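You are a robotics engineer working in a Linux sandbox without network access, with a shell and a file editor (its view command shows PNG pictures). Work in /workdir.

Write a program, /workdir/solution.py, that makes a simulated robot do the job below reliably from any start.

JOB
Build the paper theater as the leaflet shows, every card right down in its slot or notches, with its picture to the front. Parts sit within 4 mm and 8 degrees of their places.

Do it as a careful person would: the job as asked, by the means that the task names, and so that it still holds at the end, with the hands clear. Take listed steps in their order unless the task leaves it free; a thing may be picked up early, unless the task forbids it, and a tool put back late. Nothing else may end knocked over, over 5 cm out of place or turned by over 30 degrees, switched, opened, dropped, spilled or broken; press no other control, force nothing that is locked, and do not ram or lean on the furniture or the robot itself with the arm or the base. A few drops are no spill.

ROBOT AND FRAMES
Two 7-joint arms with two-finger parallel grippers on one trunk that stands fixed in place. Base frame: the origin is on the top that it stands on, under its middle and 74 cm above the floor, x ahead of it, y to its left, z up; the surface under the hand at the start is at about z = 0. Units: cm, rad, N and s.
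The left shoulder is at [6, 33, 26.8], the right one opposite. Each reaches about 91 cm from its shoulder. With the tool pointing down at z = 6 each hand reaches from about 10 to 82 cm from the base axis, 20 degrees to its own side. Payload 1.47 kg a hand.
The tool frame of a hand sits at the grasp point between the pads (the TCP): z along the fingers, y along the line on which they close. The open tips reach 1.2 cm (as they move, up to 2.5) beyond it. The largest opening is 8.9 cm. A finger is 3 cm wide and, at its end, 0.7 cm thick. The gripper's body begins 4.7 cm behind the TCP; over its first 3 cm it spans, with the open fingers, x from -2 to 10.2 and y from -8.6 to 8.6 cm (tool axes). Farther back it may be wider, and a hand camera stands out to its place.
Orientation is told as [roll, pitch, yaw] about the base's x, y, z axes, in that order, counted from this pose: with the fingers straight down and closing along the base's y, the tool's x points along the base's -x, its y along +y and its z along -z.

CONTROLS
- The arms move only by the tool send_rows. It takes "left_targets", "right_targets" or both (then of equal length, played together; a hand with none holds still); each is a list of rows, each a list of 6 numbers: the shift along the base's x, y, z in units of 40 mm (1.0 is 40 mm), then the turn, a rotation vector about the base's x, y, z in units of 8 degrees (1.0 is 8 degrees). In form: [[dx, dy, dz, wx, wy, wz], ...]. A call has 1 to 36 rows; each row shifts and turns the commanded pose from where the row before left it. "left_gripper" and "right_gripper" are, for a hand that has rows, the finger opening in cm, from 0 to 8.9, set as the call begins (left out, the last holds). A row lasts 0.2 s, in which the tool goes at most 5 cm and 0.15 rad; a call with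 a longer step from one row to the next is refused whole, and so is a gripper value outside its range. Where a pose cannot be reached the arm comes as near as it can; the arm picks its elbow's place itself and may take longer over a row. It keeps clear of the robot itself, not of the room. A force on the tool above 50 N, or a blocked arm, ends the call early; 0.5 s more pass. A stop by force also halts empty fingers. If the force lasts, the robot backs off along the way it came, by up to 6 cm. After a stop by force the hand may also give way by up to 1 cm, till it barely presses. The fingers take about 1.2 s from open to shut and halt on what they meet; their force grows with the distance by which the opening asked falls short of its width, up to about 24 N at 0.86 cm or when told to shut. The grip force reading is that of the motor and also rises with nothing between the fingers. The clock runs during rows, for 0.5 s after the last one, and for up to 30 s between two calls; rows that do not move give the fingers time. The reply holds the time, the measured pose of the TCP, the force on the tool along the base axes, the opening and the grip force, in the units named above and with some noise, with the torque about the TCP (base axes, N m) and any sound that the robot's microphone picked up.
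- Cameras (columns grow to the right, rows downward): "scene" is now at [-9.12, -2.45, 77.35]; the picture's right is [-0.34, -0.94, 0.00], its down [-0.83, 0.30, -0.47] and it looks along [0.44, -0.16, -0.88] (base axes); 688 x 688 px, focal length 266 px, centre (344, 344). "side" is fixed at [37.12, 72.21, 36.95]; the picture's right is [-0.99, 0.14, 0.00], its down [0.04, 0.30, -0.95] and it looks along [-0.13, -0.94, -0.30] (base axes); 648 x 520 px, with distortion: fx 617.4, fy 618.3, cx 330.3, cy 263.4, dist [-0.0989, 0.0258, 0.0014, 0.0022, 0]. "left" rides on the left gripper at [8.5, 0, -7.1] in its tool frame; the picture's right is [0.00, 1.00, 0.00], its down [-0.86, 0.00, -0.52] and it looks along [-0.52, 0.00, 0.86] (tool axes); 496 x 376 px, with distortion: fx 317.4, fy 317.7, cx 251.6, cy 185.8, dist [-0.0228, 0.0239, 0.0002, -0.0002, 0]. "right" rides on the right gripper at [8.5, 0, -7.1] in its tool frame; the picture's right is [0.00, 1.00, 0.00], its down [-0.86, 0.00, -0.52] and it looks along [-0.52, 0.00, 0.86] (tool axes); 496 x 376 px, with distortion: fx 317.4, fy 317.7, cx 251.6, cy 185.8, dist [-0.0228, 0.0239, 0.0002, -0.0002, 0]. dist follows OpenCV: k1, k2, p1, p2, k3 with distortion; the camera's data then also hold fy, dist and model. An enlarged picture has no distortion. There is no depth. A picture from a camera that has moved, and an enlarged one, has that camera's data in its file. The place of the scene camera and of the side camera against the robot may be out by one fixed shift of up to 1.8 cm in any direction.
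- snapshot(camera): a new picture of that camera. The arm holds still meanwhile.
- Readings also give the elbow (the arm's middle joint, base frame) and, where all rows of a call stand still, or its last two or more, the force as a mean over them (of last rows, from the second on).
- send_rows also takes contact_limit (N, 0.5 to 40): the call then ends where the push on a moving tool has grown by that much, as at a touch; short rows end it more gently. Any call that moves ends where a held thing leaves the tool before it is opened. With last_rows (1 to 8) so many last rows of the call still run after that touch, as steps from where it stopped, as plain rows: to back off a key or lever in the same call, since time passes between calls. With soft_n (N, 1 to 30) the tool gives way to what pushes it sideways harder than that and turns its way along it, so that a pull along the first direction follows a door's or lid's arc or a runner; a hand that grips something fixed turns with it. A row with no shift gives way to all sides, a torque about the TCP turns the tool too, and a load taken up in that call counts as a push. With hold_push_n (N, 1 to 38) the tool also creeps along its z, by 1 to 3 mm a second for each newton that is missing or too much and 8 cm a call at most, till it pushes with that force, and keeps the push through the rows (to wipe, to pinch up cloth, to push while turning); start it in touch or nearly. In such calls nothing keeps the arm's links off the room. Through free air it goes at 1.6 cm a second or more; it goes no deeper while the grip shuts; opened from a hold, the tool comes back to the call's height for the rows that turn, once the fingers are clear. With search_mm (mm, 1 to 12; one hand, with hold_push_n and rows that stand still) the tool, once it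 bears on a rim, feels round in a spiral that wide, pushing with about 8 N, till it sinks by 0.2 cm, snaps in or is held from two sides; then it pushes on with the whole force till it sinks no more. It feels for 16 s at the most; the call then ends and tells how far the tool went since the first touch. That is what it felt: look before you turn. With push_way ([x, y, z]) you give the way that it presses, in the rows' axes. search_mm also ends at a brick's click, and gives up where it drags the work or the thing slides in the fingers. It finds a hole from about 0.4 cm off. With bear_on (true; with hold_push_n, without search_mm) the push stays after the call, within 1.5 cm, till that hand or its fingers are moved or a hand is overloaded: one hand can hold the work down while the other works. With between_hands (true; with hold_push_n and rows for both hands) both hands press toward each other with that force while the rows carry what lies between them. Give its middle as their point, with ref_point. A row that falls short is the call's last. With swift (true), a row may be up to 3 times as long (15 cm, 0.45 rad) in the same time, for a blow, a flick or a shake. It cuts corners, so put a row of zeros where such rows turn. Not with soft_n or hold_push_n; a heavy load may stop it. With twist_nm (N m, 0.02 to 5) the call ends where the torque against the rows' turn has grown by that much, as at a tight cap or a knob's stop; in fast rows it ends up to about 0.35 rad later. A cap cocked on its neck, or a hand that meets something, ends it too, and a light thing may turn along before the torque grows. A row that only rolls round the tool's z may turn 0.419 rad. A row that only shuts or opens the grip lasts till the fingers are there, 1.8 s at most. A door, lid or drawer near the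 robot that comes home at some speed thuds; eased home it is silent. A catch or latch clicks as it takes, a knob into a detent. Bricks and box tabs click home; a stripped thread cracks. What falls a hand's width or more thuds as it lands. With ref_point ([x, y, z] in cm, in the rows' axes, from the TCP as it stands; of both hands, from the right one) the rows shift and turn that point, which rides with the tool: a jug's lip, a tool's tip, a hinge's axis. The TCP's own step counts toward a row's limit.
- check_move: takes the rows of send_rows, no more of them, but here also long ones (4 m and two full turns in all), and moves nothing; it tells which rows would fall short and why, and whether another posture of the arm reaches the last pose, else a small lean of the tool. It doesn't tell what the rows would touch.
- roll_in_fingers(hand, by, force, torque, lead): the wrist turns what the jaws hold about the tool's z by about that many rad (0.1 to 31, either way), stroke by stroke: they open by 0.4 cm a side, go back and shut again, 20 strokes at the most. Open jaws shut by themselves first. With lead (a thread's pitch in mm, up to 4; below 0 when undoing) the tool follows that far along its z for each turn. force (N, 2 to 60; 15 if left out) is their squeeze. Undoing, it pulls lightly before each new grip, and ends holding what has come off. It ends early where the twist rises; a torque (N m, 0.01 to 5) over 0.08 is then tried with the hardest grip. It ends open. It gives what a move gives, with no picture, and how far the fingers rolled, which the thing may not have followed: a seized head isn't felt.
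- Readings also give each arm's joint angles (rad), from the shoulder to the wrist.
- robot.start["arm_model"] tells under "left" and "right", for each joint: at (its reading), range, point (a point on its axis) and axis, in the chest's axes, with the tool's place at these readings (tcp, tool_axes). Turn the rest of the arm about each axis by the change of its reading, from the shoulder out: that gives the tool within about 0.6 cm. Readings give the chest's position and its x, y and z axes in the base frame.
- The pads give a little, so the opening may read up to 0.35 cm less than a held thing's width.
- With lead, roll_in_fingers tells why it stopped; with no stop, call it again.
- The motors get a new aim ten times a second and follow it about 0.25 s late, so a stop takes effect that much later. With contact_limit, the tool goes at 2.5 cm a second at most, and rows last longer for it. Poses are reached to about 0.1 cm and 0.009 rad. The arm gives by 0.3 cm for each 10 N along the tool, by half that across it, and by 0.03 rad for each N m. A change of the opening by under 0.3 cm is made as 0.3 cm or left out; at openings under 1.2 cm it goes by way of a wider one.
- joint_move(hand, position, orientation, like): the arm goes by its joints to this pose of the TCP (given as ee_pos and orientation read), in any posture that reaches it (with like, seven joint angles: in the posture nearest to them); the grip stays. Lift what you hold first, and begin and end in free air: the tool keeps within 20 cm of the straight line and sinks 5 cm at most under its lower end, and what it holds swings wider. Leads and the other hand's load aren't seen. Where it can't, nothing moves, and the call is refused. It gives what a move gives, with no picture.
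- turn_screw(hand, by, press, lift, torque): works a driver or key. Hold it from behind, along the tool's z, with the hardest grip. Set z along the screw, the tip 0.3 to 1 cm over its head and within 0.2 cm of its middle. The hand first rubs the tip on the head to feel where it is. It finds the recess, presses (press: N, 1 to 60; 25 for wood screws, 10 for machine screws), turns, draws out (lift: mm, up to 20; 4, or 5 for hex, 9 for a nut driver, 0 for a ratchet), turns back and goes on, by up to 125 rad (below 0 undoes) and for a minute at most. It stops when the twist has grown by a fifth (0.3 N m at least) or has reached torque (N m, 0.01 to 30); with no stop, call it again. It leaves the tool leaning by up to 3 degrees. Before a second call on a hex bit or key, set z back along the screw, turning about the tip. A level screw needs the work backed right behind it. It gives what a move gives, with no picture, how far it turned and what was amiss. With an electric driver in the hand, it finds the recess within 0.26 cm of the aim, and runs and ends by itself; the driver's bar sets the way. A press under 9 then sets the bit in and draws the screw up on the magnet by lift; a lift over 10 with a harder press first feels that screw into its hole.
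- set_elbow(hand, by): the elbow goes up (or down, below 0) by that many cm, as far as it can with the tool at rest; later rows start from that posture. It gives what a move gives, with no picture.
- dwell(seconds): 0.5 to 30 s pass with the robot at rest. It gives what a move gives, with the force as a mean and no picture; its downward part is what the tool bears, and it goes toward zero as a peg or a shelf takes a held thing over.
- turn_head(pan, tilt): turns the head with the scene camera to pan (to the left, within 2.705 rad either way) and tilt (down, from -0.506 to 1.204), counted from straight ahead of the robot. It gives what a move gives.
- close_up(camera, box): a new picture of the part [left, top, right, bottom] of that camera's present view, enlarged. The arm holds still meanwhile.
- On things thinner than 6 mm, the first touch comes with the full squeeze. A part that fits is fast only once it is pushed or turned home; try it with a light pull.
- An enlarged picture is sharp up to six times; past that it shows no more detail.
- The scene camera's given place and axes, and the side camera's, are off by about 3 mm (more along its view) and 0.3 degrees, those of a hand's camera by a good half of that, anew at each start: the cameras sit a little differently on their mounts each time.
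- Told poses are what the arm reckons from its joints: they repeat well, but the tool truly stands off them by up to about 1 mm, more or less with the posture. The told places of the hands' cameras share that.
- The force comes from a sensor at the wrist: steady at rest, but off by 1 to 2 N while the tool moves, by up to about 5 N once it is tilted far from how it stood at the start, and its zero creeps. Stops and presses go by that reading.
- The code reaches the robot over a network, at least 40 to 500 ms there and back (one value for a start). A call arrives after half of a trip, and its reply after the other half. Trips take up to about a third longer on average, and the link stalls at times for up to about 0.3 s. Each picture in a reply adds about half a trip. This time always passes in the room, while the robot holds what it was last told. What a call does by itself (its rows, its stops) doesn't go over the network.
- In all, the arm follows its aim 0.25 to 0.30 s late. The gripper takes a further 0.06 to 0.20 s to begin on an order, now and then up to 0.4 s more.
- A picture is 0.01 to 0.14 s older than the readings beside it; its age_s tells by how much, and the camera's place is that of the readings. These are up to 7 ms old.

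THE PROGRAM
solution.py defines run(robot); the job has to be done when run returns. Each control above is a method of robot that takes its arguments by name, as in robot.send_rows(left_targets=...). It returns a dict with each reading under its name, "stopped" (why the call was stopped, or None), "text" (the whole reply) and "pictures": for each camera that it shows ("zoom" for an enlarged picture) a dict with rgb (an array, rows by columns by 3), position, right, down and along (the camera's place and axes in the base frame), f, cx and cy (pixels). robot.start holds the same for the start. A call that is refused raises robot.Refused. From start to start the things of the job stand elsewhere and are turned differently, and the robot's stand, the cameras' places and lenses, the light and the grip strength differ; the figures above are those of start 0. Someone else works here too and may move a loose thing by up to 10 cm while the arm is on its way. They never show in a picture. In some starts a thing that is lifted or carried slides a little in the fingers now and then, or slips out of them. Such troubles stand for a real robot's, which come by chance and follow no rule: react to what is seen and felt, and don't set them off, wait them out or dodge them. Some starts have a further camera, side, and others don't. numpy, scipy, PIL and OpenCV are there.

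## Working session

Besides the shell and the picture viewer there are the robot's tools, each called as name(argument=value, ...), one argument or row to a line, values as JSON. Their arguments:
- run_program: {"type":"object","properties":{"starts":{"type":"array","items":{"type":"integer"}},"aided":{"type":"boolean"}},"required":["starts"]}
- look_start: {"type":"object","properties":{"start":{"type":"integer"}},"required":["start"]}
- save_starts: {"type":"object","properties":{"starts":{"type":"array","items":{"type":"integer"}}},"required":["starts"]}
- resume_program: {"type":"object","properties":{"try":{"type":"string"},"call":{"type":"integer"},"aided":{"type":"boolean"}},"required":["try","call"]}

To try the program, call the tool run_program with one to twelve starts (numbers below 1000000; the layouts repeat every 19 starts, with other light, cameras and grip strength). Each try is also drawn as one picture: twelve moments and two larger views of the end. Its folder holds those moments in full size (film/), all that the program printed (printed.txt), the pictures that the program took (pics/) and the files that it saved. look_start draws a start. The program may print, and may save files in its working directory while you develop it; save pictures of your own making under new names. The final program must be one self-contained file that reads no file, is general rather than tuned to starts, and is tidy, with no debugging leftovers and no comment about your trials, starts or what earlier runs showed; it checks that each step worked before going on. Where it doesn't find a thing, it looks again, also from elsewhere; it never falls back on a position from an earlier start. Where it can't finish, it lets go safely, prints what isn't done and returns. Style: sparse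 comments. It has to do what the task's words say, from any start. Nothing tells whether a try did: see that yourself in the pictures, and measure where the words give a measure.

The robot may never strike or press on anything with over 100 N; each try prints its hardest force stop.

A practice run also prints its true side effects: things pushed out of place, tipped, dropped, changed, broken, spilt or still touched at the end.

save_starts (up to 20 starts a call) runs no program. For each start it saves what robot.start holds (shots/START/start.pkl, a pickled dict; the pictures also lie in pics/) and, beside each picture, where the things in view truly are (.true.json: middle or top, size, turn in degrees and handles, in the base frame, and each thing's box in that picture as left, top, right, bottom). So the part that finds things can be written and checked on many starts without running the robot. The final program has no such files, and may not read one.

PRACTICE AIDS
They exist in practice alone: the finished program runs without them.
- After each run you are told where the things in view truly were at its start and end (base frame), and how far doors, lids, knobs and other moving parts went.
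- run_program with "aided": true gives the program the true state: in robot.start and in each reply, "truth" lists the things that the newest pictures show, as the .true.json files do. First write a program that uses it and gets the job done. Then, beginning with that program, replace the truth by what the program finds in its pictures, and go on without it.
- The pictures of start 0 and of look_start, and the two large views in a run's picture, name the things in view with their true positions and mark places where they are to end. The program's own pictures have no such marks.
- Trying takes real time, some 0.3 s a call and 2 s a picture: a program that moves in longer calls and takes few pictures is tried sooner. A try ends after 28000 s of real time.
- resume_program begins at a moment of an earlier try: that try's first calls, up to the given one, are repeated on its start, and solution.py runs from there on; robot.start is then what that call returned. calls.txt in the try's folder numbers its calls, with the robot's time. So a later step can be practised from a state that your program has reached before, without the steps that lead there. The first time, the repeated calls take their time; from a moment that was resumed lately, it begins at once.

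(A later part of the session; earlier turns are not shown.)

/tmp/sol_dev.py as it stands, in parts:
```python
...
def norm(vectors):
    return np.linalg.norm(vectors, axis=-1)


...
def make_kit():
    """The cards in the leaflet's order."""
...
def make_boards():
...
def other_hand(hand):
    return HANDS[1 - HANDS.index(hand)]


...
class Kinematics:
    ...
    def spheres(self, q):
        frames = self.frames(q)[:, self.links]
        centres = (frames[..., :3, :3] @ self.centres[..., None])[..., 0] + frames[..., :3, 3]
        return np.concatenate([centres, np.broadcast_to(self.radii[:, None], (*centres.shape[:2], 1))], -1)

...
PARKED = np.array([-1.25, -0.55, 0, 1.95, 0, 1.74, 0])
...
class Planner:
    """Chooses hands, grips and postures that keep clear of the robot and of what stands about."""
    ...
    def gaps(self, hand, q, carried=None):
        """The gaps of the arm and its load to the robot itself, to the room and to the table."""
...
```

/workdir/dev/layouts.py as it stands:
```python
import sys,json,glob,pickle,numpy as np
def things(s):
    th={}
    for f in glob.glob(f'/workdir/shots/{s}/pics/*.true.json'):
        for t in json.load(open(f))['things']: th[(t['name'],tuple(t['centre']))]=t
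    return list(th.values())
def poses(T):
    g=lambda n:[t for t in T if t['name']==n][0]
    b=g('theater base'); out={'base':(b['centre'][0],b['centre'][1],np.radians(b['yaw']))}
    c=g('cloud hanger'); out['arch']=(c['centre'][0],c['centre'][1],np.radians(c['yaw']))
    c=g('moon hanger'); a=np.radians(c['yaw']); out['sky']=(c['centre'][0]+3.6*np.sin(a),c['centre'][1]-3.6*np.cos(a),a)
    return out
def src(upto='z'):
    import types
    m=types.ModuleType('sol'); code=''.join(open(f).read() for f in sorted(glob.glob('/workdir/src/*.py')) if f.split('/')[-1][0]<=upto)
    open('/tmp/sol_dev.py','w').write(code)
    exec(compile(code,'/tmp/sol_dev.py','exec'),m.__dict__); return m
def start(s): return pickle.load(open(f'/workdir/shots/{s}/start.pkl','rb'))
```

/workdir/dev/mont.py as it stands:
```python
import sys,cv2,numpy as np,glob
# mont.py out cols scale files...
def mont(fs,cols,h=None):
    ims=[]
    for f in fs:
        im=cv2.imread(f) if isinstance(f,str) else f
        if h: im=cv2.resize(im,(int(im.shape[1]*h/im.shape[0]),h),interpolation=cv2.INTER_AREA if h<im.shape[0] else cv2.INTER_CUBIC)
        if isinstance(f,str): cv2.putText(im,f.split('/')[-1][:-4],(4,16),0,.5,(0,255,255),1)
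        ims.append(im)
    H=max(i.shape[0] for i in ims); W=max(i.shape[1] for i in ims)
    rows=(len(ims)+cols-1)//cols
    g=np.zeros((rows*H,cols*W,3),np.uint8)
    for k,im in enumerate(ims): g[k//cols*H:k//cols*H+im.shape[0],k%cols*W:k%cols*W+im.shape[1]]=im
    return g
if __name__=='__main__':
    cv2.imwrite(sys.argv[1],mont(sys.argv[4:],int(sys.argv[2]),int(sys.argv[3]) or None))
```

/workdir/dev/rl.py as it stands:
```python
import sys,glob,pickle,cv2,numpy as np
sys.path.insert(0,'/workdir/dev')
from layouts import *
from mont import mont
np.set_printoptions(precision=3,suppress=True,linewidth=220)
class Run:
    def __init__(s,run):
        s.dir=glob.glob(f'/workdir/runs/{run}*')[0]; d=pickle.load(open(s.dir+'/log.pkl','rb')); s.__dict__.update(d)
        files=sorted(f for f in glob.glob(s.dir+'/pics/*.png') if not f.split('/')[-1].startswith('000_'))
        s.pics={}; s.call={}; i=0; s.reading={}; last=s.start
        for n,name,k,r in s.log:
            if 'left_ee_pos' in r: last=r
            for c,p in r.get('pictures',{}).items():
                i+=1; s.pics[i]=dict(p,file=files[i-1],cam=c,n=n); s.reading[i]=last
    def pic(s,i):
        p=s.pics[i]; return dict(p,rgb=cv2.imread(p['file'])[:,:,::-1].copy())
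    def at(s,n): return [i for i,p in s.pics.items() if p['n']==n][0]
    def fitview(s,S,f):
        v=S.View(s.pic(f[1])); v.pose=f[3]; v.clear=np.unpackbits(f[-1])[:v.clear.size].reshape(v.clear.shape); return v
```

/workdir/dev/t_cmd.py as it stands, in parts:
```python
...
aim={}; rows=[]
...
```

run_program(
  starts=[4],
  aided=true,
)

```text
start 4: the program ran to its end; ended at 35 s after 17 calls; force stops 0; side effects: none; picture: runs/012_start4/film.png
truly, at the start (base frame, cm): theater base middle [14.4, 0.3, 1.1], turned 89.0 degrees; night sky card middle [33.4, -24.6, 7.5], turned -79.0 degrees; hill card middle [31.1, 26.6, 4.3], turned -104.0 degrees; pine tree card middle [27.1, -31.1, 5.2], turned -79.0 degrees; cottage card middle [23.1, 24.6, 4.4], turned -104.0 degrees; hedgehog card middle [25.3, -21.7, 3.2], turned -79.0 degrees; toadstool card middle [25.4, 33.3, 3.6], turned -104.0 degrees; fence card middle [19.1, -27.3, 2.4], turned -79.0 degrees; stage arch middle [34.8, 25.7, 7.5], turned -104.0 degrees; notched rail middle [20.6, 29.3, 2.2], turned -104.0 degrees; notched rail middle [22.6, -26.6, 2.2], turned -79.0 degrees; moon hanger middle [29.7, -25.3, 4.0], turned -79.0 degrees; cloud hanger middle [27.6, 27.5, 3.3], turned -104.0 degrees; black dauber middle [35.3, 48.5, 3.9], turned -105.0 degrees; pink dauber middle [35.3, 55.5, 3.9], turned -65.0 degrees; mini mister middle [28.3, 48.5, 4.1], turned -90.0 degrees
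truly, at the end (base frame, cm): theater base middle [14.4, 0.3, 1.1], turned 89.0 degrees; night sky card middle [33.4, -24.6, 7.5], turned -79.0 degrees; hill card middle [31.1, 26.6, 4.3], turned -104.0 degrees; pine tree card middle [27.1, -31.1, 5.2], turned -79.0 degrees; cottage card middle [23.1, 24.6, 4.4], turned -104.0 degrees; hedgehog card middle [25.3, -21.7, 3.2], turned -79.0 degrees; toadstool card middle [25.4, 33.3, 3.6], turned -104.0 degrees; fence card middle [19.1, -27.3, 2.4], turned -79.0 degrees; stage arch middle [34.8, 25.7, 7.5], turned -104.0 degrees; notched rail middle [20.6, 29.3, 2.2], turned -104.0 degrees; notched rail middle [22.6, -26.6, 2.2], turned -79.0 degrees; moon hanger middle [29.7, -25.3, 4.0], turned -79.0 degrees; cloud hanger middle [27.6, 27.5, 3.3], turned -104.0 degrees; spray top middle [21.3, 62.5, 1.7], turned 90.0 degrees; spritz bottle middle [28.3, 55.5, 4.0], turned -90.0 degrees; dome brush middle [28.3, 62.5, 2.8], turned -90.0 degrees
STATION 8.6 30 99.0 None
STATION 9.0 25 99.0 None
STATION 8.3 36 15.479600648389905 [ 0.653 -0.863  0.046  2.743 -2.493 -0.938  1.945]
  0 3 ok [-0.586 -0.651 -0.003  2.21  -0.841  0.852  0.658]
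  1 3 ok [ 0.068 -0.763  0.005  2.485 -1.653 -0.016  1.283]
  2 3 ok [ 0.616 -0.869  0.063  2.749 -2.471 -0.955  1.916]
left hand would fall short: row 8, 9, 10 (row 8: the arm would meet the robot's body; short by 0.9 cm and 0.0 rad; no clear posture reaches the last pose from here; it does with the tool turned by [-0.192, 0.157, -0.105] rad about the base axes)
  z 10 True [ 0.712 -0.757 -0.082  2.991 -2.374 -0.658  1.644] [ 0.003 -0.005 -0.02 ] [-0.693 -2.314 -3.186]
  z 5 True [ 0.895 -0.623 -0.386  3.121 -2.267 -0.403  1.319] [0.03  0.035 0.012] [ 4.613 -3.307  3.308]
  z 2 True [ 0.916 -0.611 -0.424  3.129 -2.253 -0.384  1.281] [ 1.619  0.005 -2.158] [ 4.613 -3.307  3.308]
  z 0 True [ 0.916 -0.611 -0.424  3.129 -2.253 -0.384  1.283] [ 2.795 -0.015 -3.777] [ 5.197 -1.31   2.489]
  up [ 0.609 -0.869  0.065  2.744 -2.471 -0.967  1.908]
  0 4 ok [ 0.094 -0.792  0.068  2.56  -1.773 -0.328  1.354]
  1 4 ok [-0.326 -0.71   0.033  2.347 -1.216  0.379  0.934]
  2 4 ok [-0.775 -0.632  0.005  2.149 -0.618  1.061  0.475]
  3 4 ok [-1.204 -0.55  -0.03   1.95  -0.014  1.74   0.017]
TRUTH bad=12: BAD night -24.73 -25.22 -0.20 y-168 t2 | BAD hill 26.44 -20.07 -0.15 y166 t0 | BAD pine -26.69 -14.17 -0.15 y-168 t0 | BAD cottage 20.97 -9.69 -0.15 y166 t0 | BAD hedgehog -20.70 -9.89 -0.20 y-168 t0 | BAD toadstool 27.49 -9.51 -0.24 y166 t0 | BAD fence -27.56 -1.34 -0.15 y-168 t0 | BAD stage 25.58 -14.18 -0.20 y166 t2 | BAD left -18.83 -8.43 -12.00 y-78 t0 | BAD right 21.05 -5.95 -12.00 y76 t0 | BAD moon -25.47 -17.92 -8.80 y-168 t0 | BAD cloud 27.31 -10.56 -10.15 y166 t0
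END t35 calls 17 pics 1 cpu 0
```

```bash
cd /workdir && cat runs/012*/printed.txt | cut -c1-250
```

```text
STATION 8.6 30 99.0 None
STATION 9.0 25 99.0 None
STATION 8.3 36 15.479600648389905 [ 0.653 -0.863  0.046  2.743 -2.493 -0.938  1.945]
  0 3 ok [-0.586 -0.651 -0.003  2.21  -0.841  0.852  0.658]
  1 3 ok [ 0.068 -0.763  0.005  2.485 -1.653 -0.016  1.283]
  2 3 ok [ 0.616 -0.869  0.063  2.749 -2.471 -0.955  1.916]
left hand would fall short: row 8, 9, 10 (row 8: the arm would meet the robot's body; short by 0.9 cm and 0.0 rad; no clear posture reaches the last pose from here; it does with the tool turned by [-0.192, 0.157, -0.105] rad about the base axes)
  z 10 True [ 0.712 -0.757 -0.082  2.991 -2.374 -0.658  1.644] [ 0.003 -0.005 -0.02 ] [-0.693 -2.314 -3.186]
  z 5 True [ 0.895 -0.623 -0.386  3.121 -2.267 -0.403  1.319] [0.03  0.035 0.012] [ 4.613 -3.307  3.308]
  z 2 True [ 0.916 -0.611 -0.424  3.129 -2.253 -0.384  1.281] [ 1.619  0.005 -2.158] [ 4.613 -3.307  3.308]
  z 0 True [ 0.916 -0.611 -0.424  3.129 -2.253 -0.384  1.283] [ 2.795 -0.015 -3.777] [ 5.197 -1.31   2.489]
  up [ 0.609 -0.869  0.065  2.744 -2.471 -0.967  1.908]
  0 4 ok [ 0.094 -0.792  0.068  2.56  -1.773 -0.328  1.354]
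  1 4 ok [-0.326 -0.71   0.033  2.347 -1.216  0.379  0.934]
  2 4 ok [-0.775 -0.632  0.005  2.149 -0.618  1.061  0.475]
  3 4 ok [-1.204 -0.55  -0.03   1.95  -0.014  1.74   0.017]
TRUTH bad=12: BAD night -24.73 -25.22 -0.20 y-168 t2 | BAD hill 26.44 -20.07 -0.15 y166 t0 | BAD pine -26.69 -14.17 -0.15 y-168 t0 | BAD cottage 20.97 -9.69 -0.15 y166 t0 | BAD hedgehog -20.70 -9.89 -0.20 y-168 t0 | BAD toadstool 27.49 -9.51 -0.24 y1
END t35 calls 17 pics 1 cpu 0
```

```bash
cd /workdir && export OMP_NUM_THREADS=1 OPENBLAS_NUM_THREADS=1 && sed -n '/== stage arch/,/== left rail/p' runs/009_start0/printed.txt | cut -c1-150; sed -n '/== hill/,/== pine/p' runs/009_start5/printed.txt | cut -c1-150; cat > /tmp/t3.py <<'E'
import sys; sys.path.insert(0,'/workdir/dev')
from rl import *
S=src('b'); B=S.make_boards(); C=S.make_kit(); P=S.Planner(start(4),B,C)
def who(hand,q):
    arm=P.arms[hand]; sp=arm.spheres(np.array([q]))[0]; oth=P.arms[S.other_hand(hand)].spheres(S.PARKED[None])[0]
    for name,a,ia,b in (('own',sp[arm.links>=5],np.flatnonzero(arm.links>=5),sp[arm.links<=2]),('mast',sp[arm.links>=2],np.flatnonzero(arm.links>=2),S.MAST_SPHERES),('other',sp[arm.links>=2],np.flatnonzero(arm.links>=2),oth)):
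        d=S.norm(a[:,None,:3]-b[None,:,:3])-a[:,None,3]-b[None,:,3]; i,j=np.unravel_index(d.argmin(),d.shape); print('  ',name,'%.1f'%d.min(),ia[i],j,end='')
    print()
who('left',[0.916,-0.611,-0.424,3.129,-2.253,-0.384,1.281]); who('left',[0.895,-0.623,-0.386,3.121,-2.267,-0.403,1.319]); who('left',[1.146,0.406,0.1,1.549,0.12,0.97,-0.617]); who('right',[1.237,0.581,0.033,1.215,-0.014,1.349,-0.328])
for run in ('009_start0','009_start3','009_start5','008_start11'):
    R=Run(run); out=[]
    for n,name,k,r in R.log:
        if 'left_ee_pos' in r:
            for h in S.HANDS:
                q=np.array(r[h+'_joint angles']); g=P.gaps(h,q[None])[0][0]
                if g<4 and (h+'_targets' in k or k.get('hand')==h): out.append((g,n,h,q))
    for g,n,h,q in sorted(out,key=lambda o:o[0])[:2]: print(run,n,h,end=''); who(h,q)
E
python3 /tmp/t3.py
```

```text
== stage arch #242 t567 left cost 0.2 lean 0 u -0.0
  #246 look (39.12 15.85 -110.49°) q1.00 n162 reach 0 d(-0.03 0.01 -0.07°)
  #248 look (39.13 15.84 -110.47°) q1.00 n168 reach 0 d(0.01 0.01 0.02°)
  #255 show q0.96 d [-0.03   0.071] -0.05° head [-0.032  0.645 -0.787]
  #258 look (36.81 -12.03 -136.17°) q1.00 n40 reach 0 d(-0.04 0.11 -0.30°)
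  #260 look (36.73 -12.06 -135.95°) q1.00 n32 reach 0 d(0.07 -0.03 0.22°)
    #261 line STOP z1.91 err [-0.03  0.04  1.51] [-1. -6. -2.] F [0.0, 0.7, 0.6] 0.28
    #263 line STOP z2.26 err [-0.01  0.11  1.86] [ 2. -1.  6.] F [-0.1, 0.3, 0.8] 0.28
    #265 line STOP z1.90 err [-0.02  0.06  1.5 ] [-2. -8. -3.] F [0.5, 0.8, 1.5] 0.28
    #267 line STOP z2.25 err [-0.04  0.11  1.85] [-0. -1. -3.] F [-0.1, 0.4, 0.7] 0.28
    #269 line STOP z2.25 err [0.01 0.09 1.85] [ 0. -1.  7.] F [-0.4, 0.2, 1.0] 0.28
   ! #270 feed_in: Trouble the card does not go in
   ! #270 place: Trouble the card does not go in
  #273 found theater base (37.52 -12.18 -135.65°)
  #273 found holder with the stage arch (39.39 16.10 -110.27°)
  #278 found holder with the night sky (24.72 -41.41 -76.57°)
  #282 show q1.00 d [-0.533 -0.224] 1.81° head [-0.061  0.646 -0.766]
  #285 look (36.80 -12.06 -136.09°) q1.00 n42 reach 1.5 d(0.44 -0.59 -0.43°)
  #287 look (36.73 -12.07 -135.95°) q1.00 n35 reach 0 d(0.05 -0.05 0.14°)
    #288 line STOP z1.95 err [0.06 0.07 1.55] [ -2. -14.  -1.] F [0.2, 1.3, 1.5] 0.28
    #290 line STOP z2.26 err [-0.04  0.11  1.86] [-2.  1. -1.] F [-0.4, 0.4, 1.0] 0.28
    #292 line STOP z1.77 err [-0.05  0.14  1.37] [ 0. -3.  3.] F [0.0, 0.2, -0.3] 0.28
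    #294 line STOP z2.23 err [0.06 0.01 1.83] [-2. -1.  5.] F [-0.3, -0.3, 0.7] 0.28
    #296 line STOP z2.23 err [0.03 0.08 1.83] [-0.  1.  3.] F [-0.7, -0.2, 1.0] 0.28
   ! #297 feed_in: Trouble the card does not go in
   ! #297 place: Trouble the card does not go in
  #300 found theater base (37.51 -12.19 -135.60°)
  #300 found holder with the stage arch (39.35 16.11 -110.26°)
  #305 found holder with the night sky (24.70 -41.40 -76.61°)
  #309 show q0.99 d [-0.239 -0.252] 1.85° head [-0.066  0.646 -0.762]
  #312 look (36.81 -12.06 -136.12°) q1.00 n42 reach 1.5 d(0.41 -0.58 -0.52°)
  #314 look (36.74 -12.06 -135.88°) q1.00 n33 reach 0 d(0.05 -0.05 0.23°)
    #315 line ok   z0.72 err [-0.01  0.14  0.32] [ 2. -3. -2.] F [-0.6, 1.5, 5.2] 0.28
  fed 0.02
== left rail #320 t746 left cost 0.2 lean 0 u -0.0
== hill #62 t119 right cost 1.1 lean 36 u 9.7
  #65 look (32.37 27.42 -88.17°) q0.99 n102 reach 0 d(0.32 0.48 -0.25°)
  #67 look (32.42 27.42 -88.25°) q1.00 n85 reach 0 d(-0.00 0.05 -0.09°)
  #74 show q1.00 d [0.082 0.108] -0.24° head [ 0.893  0.22  -0.677]
    detour
  #78 look (37.51 -0.91 149.96°) q1.00 n179 reach 0 d(0.04 0.03 -0.03°)
  #80 look (37.49 -0.90 149.88°) q1.00 n147 reach 0 d(0.02 -0.01 -0.08°)
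    #81 line STOP z2.28 err [ 0.04 -0.05  1.88] [-6.  1. -4.] F [0.4, -0.9, 0.3] 0.28
    #83 line STOP z2.30 err [0.02 0.07 1.9 ] [ 2.  4. -4.] F [0.9, -0.5, -0.5] 0.32
    #85 line STOP z2.31 err [-0.    0.02  1.91] [ 6. -3.  5.] F [0.4, -0.6, 0.7] 0.28
    #87 line STOP z2.29 err [-0.03  0.02  1.89] [-6. -3. -3.] F [0.7, -0.6, 0.7] 0.28
    #89 line STOP z2.33 err [-0.01 -0.02  1.93] [ 2.  2. -2.] F [1.0, -0.7, 0.7] 0.28
   ! #90 feed_in: Trouble the card does not go in
   ! #90 place: Trouble the card does not go in
  #93 found theater base (37.24 -1.01 150.36°)
  #93 found holder with the night sky (27.54 -29.30 -102.65°)
  #93 found holder with the stage arch (31.71 27.88 -87.92°)
  #96 show q0.99 d [ 0.266 -0.236] -2.35° head [ 0.951  0.22  -0.722]
  #99 look (37.49 -0.92 150.10°) q1.00 n179 reach 0 d(-0.17 -0.20 -0.26°)
  #101 look (37.46 -0.93 150.06°) q1.00 n153 reach 0 d(0.01 0.02 -0.04°)
    #102 line STOP z2.10 err [0.04 0.03 1.7 ] [-0. -6. -3.] F [0.6, -0.2, -0.2] 0.32
    #104 line STOP z0.80 err [-0.01 -0.1   0.4 ] [-4.  3.  5.] F [0.6, -0.7, 0.5] 0.28
  fed 0.10
  press with left yaw -90 cost 0.0
  #111 look (37.54 -0.98 150.65°) q0.91 n183 reach 0 d(-0.09 -0.00 0.58°)
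    #113 line STOP z10.64 err [ 0.02 -0.1  -0.59] [ 5. -3. -2.] F [-0.1, -0.3, 1.1] 0.0
  pressed -0.01
== pine tree #115 t249 right cost 1.9 lean -0 u 0.0
   own 1.1 23 4   mast 6.2 33 3   other 28.5 34 7
   own 1.2 23 4   mast 6.2 33 3   other 28.4 34 7
   own 26.5 18 9   mast 19.4 12 14   other 3.1 30 5
   own 28.5 18 9   mast 16.4 12 13   other 2.7 31 5
009_start5 273 right   own 28.4 18 9   mast 16.4 12 13   other 2.6 31 5
009_start5 280 right   own 28.5 18 9   mast 16.4 12 13   other 2.7 31 5
```

```bash
cd /workdir && export OMP_NUM_THREADS=1 OPENBLAS_NUM_THREADS=1 && cat dev/t_cmd.py; cat > /tmp/t4.py <<'E'
import sys; sys.path.insert(0,'/workdir/dev')
from rl import *
from scipy.spatial.transform import Rotation as Ro
R=Run(sys.argv[1]); a,b=int(sys.argv[2]),int(sys.argv[3]); aim={}
for n,name,k,r in R.log:
    if 'left_ee_pos' not in r: continue
    for h in ('left','right'):
        if name=='joint_move' and k['hand']==h: aim[h]=[np.array(k['position']),Ro.from_euler('xyz',k['orientation'])]
        elif name=='send_rows' and h+'_targets' in k and h in aim:
            for row in np.array(k[h+'_targets']): aim[h][0]=aim[h][0]+row[:3]*4; aim[h][1]=Ro.from_rotvec(row[3:]*np.radians(8))*aim[h][1]
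        else: continue
        p=np.array(r[h+'_ee_pos']); o=Ro.from_euler('xyz',r[h+'_orientation'])
        if a<=n<=b: print(n,name[:5],h[0],'STOP' if r['stopped'] else '    ',p,np.round(p-aim[h][0],2),np.round((o*aim[h][1].inv()).as_rotvec()*1000),np.array(r[h+'_orientation']))
        if r['stopped']: aim[h][0][2]=p[2]
E
python3 /tmp/t4.py 009_start0 243 297
```

```text
import sys; sys.path.insert(0,'/workdir/dev')
from rl import *
R=Run(sys.argv[1]); S=src('b'); Rot=S.Rotation
def T(r,h): 
    p=S.shift(*r[h+'_ee_pos']); p[:3,:3]=Rot.from_euler('xyz',r[h+'_orientation']).as_matrix(); return p
aim={}; rows=[]
for n,name,k,r in R.log:
    if name=='joint_move':
        h=k['hand']; a=S.shift(*k['position']); a[:3,:3]=Rot.from_euler('xyz',k['orientation']).as_matrix(); aim[h]=a
    elif name=='send_rows':
        h='left' if 'left_targets' in k else 'right'
        if aim.get(h) is None: continue
        if r['stopped']: aim[h]=None; continue
        for row in np.array(k[h+'_targets']):
            a=aim[h].copy(); a[:3,3]+=row[:3]*4; a[:3,:3]=S.turn(*row[3:]*np.radians(8))[:3,:3]@a[:3,:3]; aim[h]=a
    else: continue
    m=T(r,h); e=np.r_[m[:3,3]-aim[h][:3,3],1000*S.rotvec(m@S.inverse(aim[h]))]
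    rows.append((n,name,h,aim[h],m,e))
for n,name,h,a,m,e in rows[:int(sys.argv[2])]:
    print(n,name[:5],h[0],'aim',np.round(a[:3,3],2),np.round(Rot.from_matrix(a[:3,:3]).as_euler('xyz'),4),'err',np.round(e[:3],2),np.round(e[3:]),'ori',np.round(Rot.from_matrix(m[:3,:3]).as_euler('xyz'),3))
for nm in ('joint_move','send_rows'):
    E=np.array([r[5] for r in rows if r[1]==nm]); print(nm,len(E),'mean',E.mean(0),'sd',E.std(0))
243 joint r      [ 15.23 -60.7   43.37] [-0.02  0.04  0.05] [-1. -3. -0.] [-0.003  0.004  1.892]
244 joint l      [45.83 13.36 33.51] [-0.02  0.04 -0.04] [-1.  3.  4.] [-0.002 -0.002 -1.923]
245 send_ l      [45.82 13.35 33.6 ] [-0.03  0.03  0.05] [-1.  3.  4.] [-0.002 -0.002 -1.923]
247 send_ l      [45.89 13.38 17.91] [-0.01  0.08  0.01] [-2. -2.  1.] [ 0.004  0.002 -1.932]
249 send_ l      [45.86 13.32 14.52] [-0.02  0.08 -0.02] [-2.  3. -3.] [-0.005 -0.002 -1.932]
250 send_ l      [45.86 13.32 14.53] [-0.02  0.08 -0.01] [-2.  2. -3.] [-0.004 -0.002 -1.932]
251 send_ l      [45.91 13.32 16.57] [0.03 0.08 0.03] [-2.  2. -3.] [-0.004 -0.002 -1.932]
252 send_ l      [45.86 13.2  33.47] [-0.02 -0.04 -0.07] [-2.  2. -3.] [-0.004 -0.002 -1.932]
253 joint l      [37.97  0.   41.99] [-0.03  0.   -0.01] [ 4. -2. -0.] [-0.661  0.004 -1.571]
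254 send_ l      [37.97  0.   41.98] [-0.03  0.   -0.02] [ 3. -3. -0.] [-0.66   0.003 -1.571]
256 joint l      [32.52 -7.7  33.47] [ 0.03  0.   -0.01] [-1.  3. -4.] [-0.002 -0.002 -2.375]
257 send_ l      [32.52 -7.72 33.46] [ 0.03 -0.02 -0.02] [ 0.  4. -3.] [-0.003 -0.002 -2.374]
259 send_ l      [32.6  -7.71 17.34] [ 0.01  0.   -0.06] [ 0. -2. -1.] [ 0.004  0.005 -2.374]
261 send_ l STOP [32.65 -7.74 15.89] [0.13 0.03 1.45] [-3.  3. -4.] [-0.001 -0.005 -2.375]
262 send_ l      [32.52 -7.79 17.19] [-0.   -0.02  0.01] [-4.  5. -4.] [-0.002 -0.007 -2.375]
263 send_ l STOP [32.7  -7.92 16.24] [ 0.07 -0.07  1.87] [-6.  3.  2.] [ 0.002  0.    -2.367]
264 send_ l      [32.66 -7.86 17.24] [ 0.03 -0.01  0.06] [ 2. -5.  2.] [ 0.002  0.012 -2.367]
265 send_ l STOP [32.59 -7.65 15.88] [0.18 0.01 1.56] [-2.  1. -1.] [-0.002 -0.007 -2.376]
266 send_ l      [32.4  -7.67 17.15] [-0.01 -0.01 -0.03] [-2.  1. -1.] [-0.002 -0.007 -2.376]
267 send_ l STOP [32.84 -8.02 16.23] [ 0.1  -0.06  1.82] [-3.  3. -5.] [ 0.     0.    -2.376]
268 send_ l      [32.76 -7.95 17.19] [0.02 0.01 0.01] [-3.  3. -5.] [ 0.     0.    -2.376]
269 send_ l STOP [32.4  -7.64 16.23] [ 0.08 -0.06  1.86] [-3.  3.  1.] [ 0.     0.    -2.366]
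270 send_ l      [32.35 -7.6  17.16] [ 0.03 -0.02 -0.02] [-3.  3.  1.] [ 0.     0.    -2.366]
271 send_ l      [32.33 -7.56 33.51] [0.01 0.02 0.  ] [-3.  3.  1.] [ 0.     0.    -2.366]
272 joint l      [15.21 60.76 43.24] [ 0.01  0.   -0.08] [-2.  5.  1.] [-0.004 -0.002 -1.89 ]
276 joint r      [ 24.71 -12.    35.97] [-0.02  0.06 -0.03] [-2. -2. -1.] [-0.002 -0.002 -0.001]
277 send_ r      [ 24.72 -12.04  36.02] [-0.01  0.02  0.02] [-2. -2. -0.] [-0.002 -0.002  0.   ]
279 joint r      [ 15.21 -60.73  43.33] [-0.04  0.01  0.01] [ 3. -4.  2.] [-0.005  0.     1.894]
280 joint l      [38.02  0.01 41.95] [ 0.02  0.01 -0.05] [ 0. -2.  2.] [-0.661  0.    -1.569]
281 send_ l      [38.02  0.01 41.95] [ 0.02  0.01 -0.05] [ 0. -2.  2.] [-0.661  0.    -1.569]
283 joint l      [33.33 -7.93 33.82] [0.06 0.02 0.04] [ 1. -4.  3.] [ 0.002 -0.028 -2.365]
284 send_ l      [33.33 -7.92 33.78] [ 0.06  0.03 -0.  ] [ 1. -1.  5.] [ 0.    -0.03  -2.363]
286 send_ l      [32.54 -7.74 17.68] [ 0.02  0.09 -0.  ] [ 3. -3. -0.] [ 0.   -0.03 -2.38]
288 send_ l STOP [32.67 -7.78 16.23] [0.19 0.12 1.55] [-5.  8. -2.] [-0.002 -0.046 -2.374]
289 send_ l      [32.44 -7.92 17.48] [-0.04 -0.02 -0.  ] [-4. -3. -2.] [ 0.005 -0.038 -2.374]
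290 send_ l STOP [32.71 -7.99 16.54] [ 0.08 -0.1   1.86] [-2. -1. -4.] [-0.002 -0.031 -2.374]
291 send_ l      [32.58 -7.84 17.42] [-0.05  0.05 -0.06] [-2. -1. -4.] [-0.002 -0.031 -2.374]
292 send_ l STOP [32.57 -7.74 16.05] [0.12 0.02 1.31] [-4.  0. -2.] [ 0.    -0.035 -2.37 ]
293 send_ l      [32.45 -7.79 17.58] [ 0.   -0.03  0.1 ] [ 1.  0. -4.] [-0.004 -0.031 -2.371]
294 send_ l STOP [32.69 -8.07 16.51] [ 0.   -0.09  1.93] [2. 2. 2.] [-0.002 -0.033 -2.368]
295 send_ l      [32.68 -7.98 17.5 ] [-0.01 -0.    0.02] [3. 2. 2.] [-0.002 -0.032 -2.368]
296 send_ l STOP [32.33 -7.69 16.51] [ 0.02 -0.08  1.85] [4. 2. 4.] [ 0.    -0.031 -2.37 ]
297 send_ l      [32.28 -7.57 17.49] [-0.03  0.04  0.01] [3. 0. 4.] [ 0.002 -0.031 -2.37 ]
```

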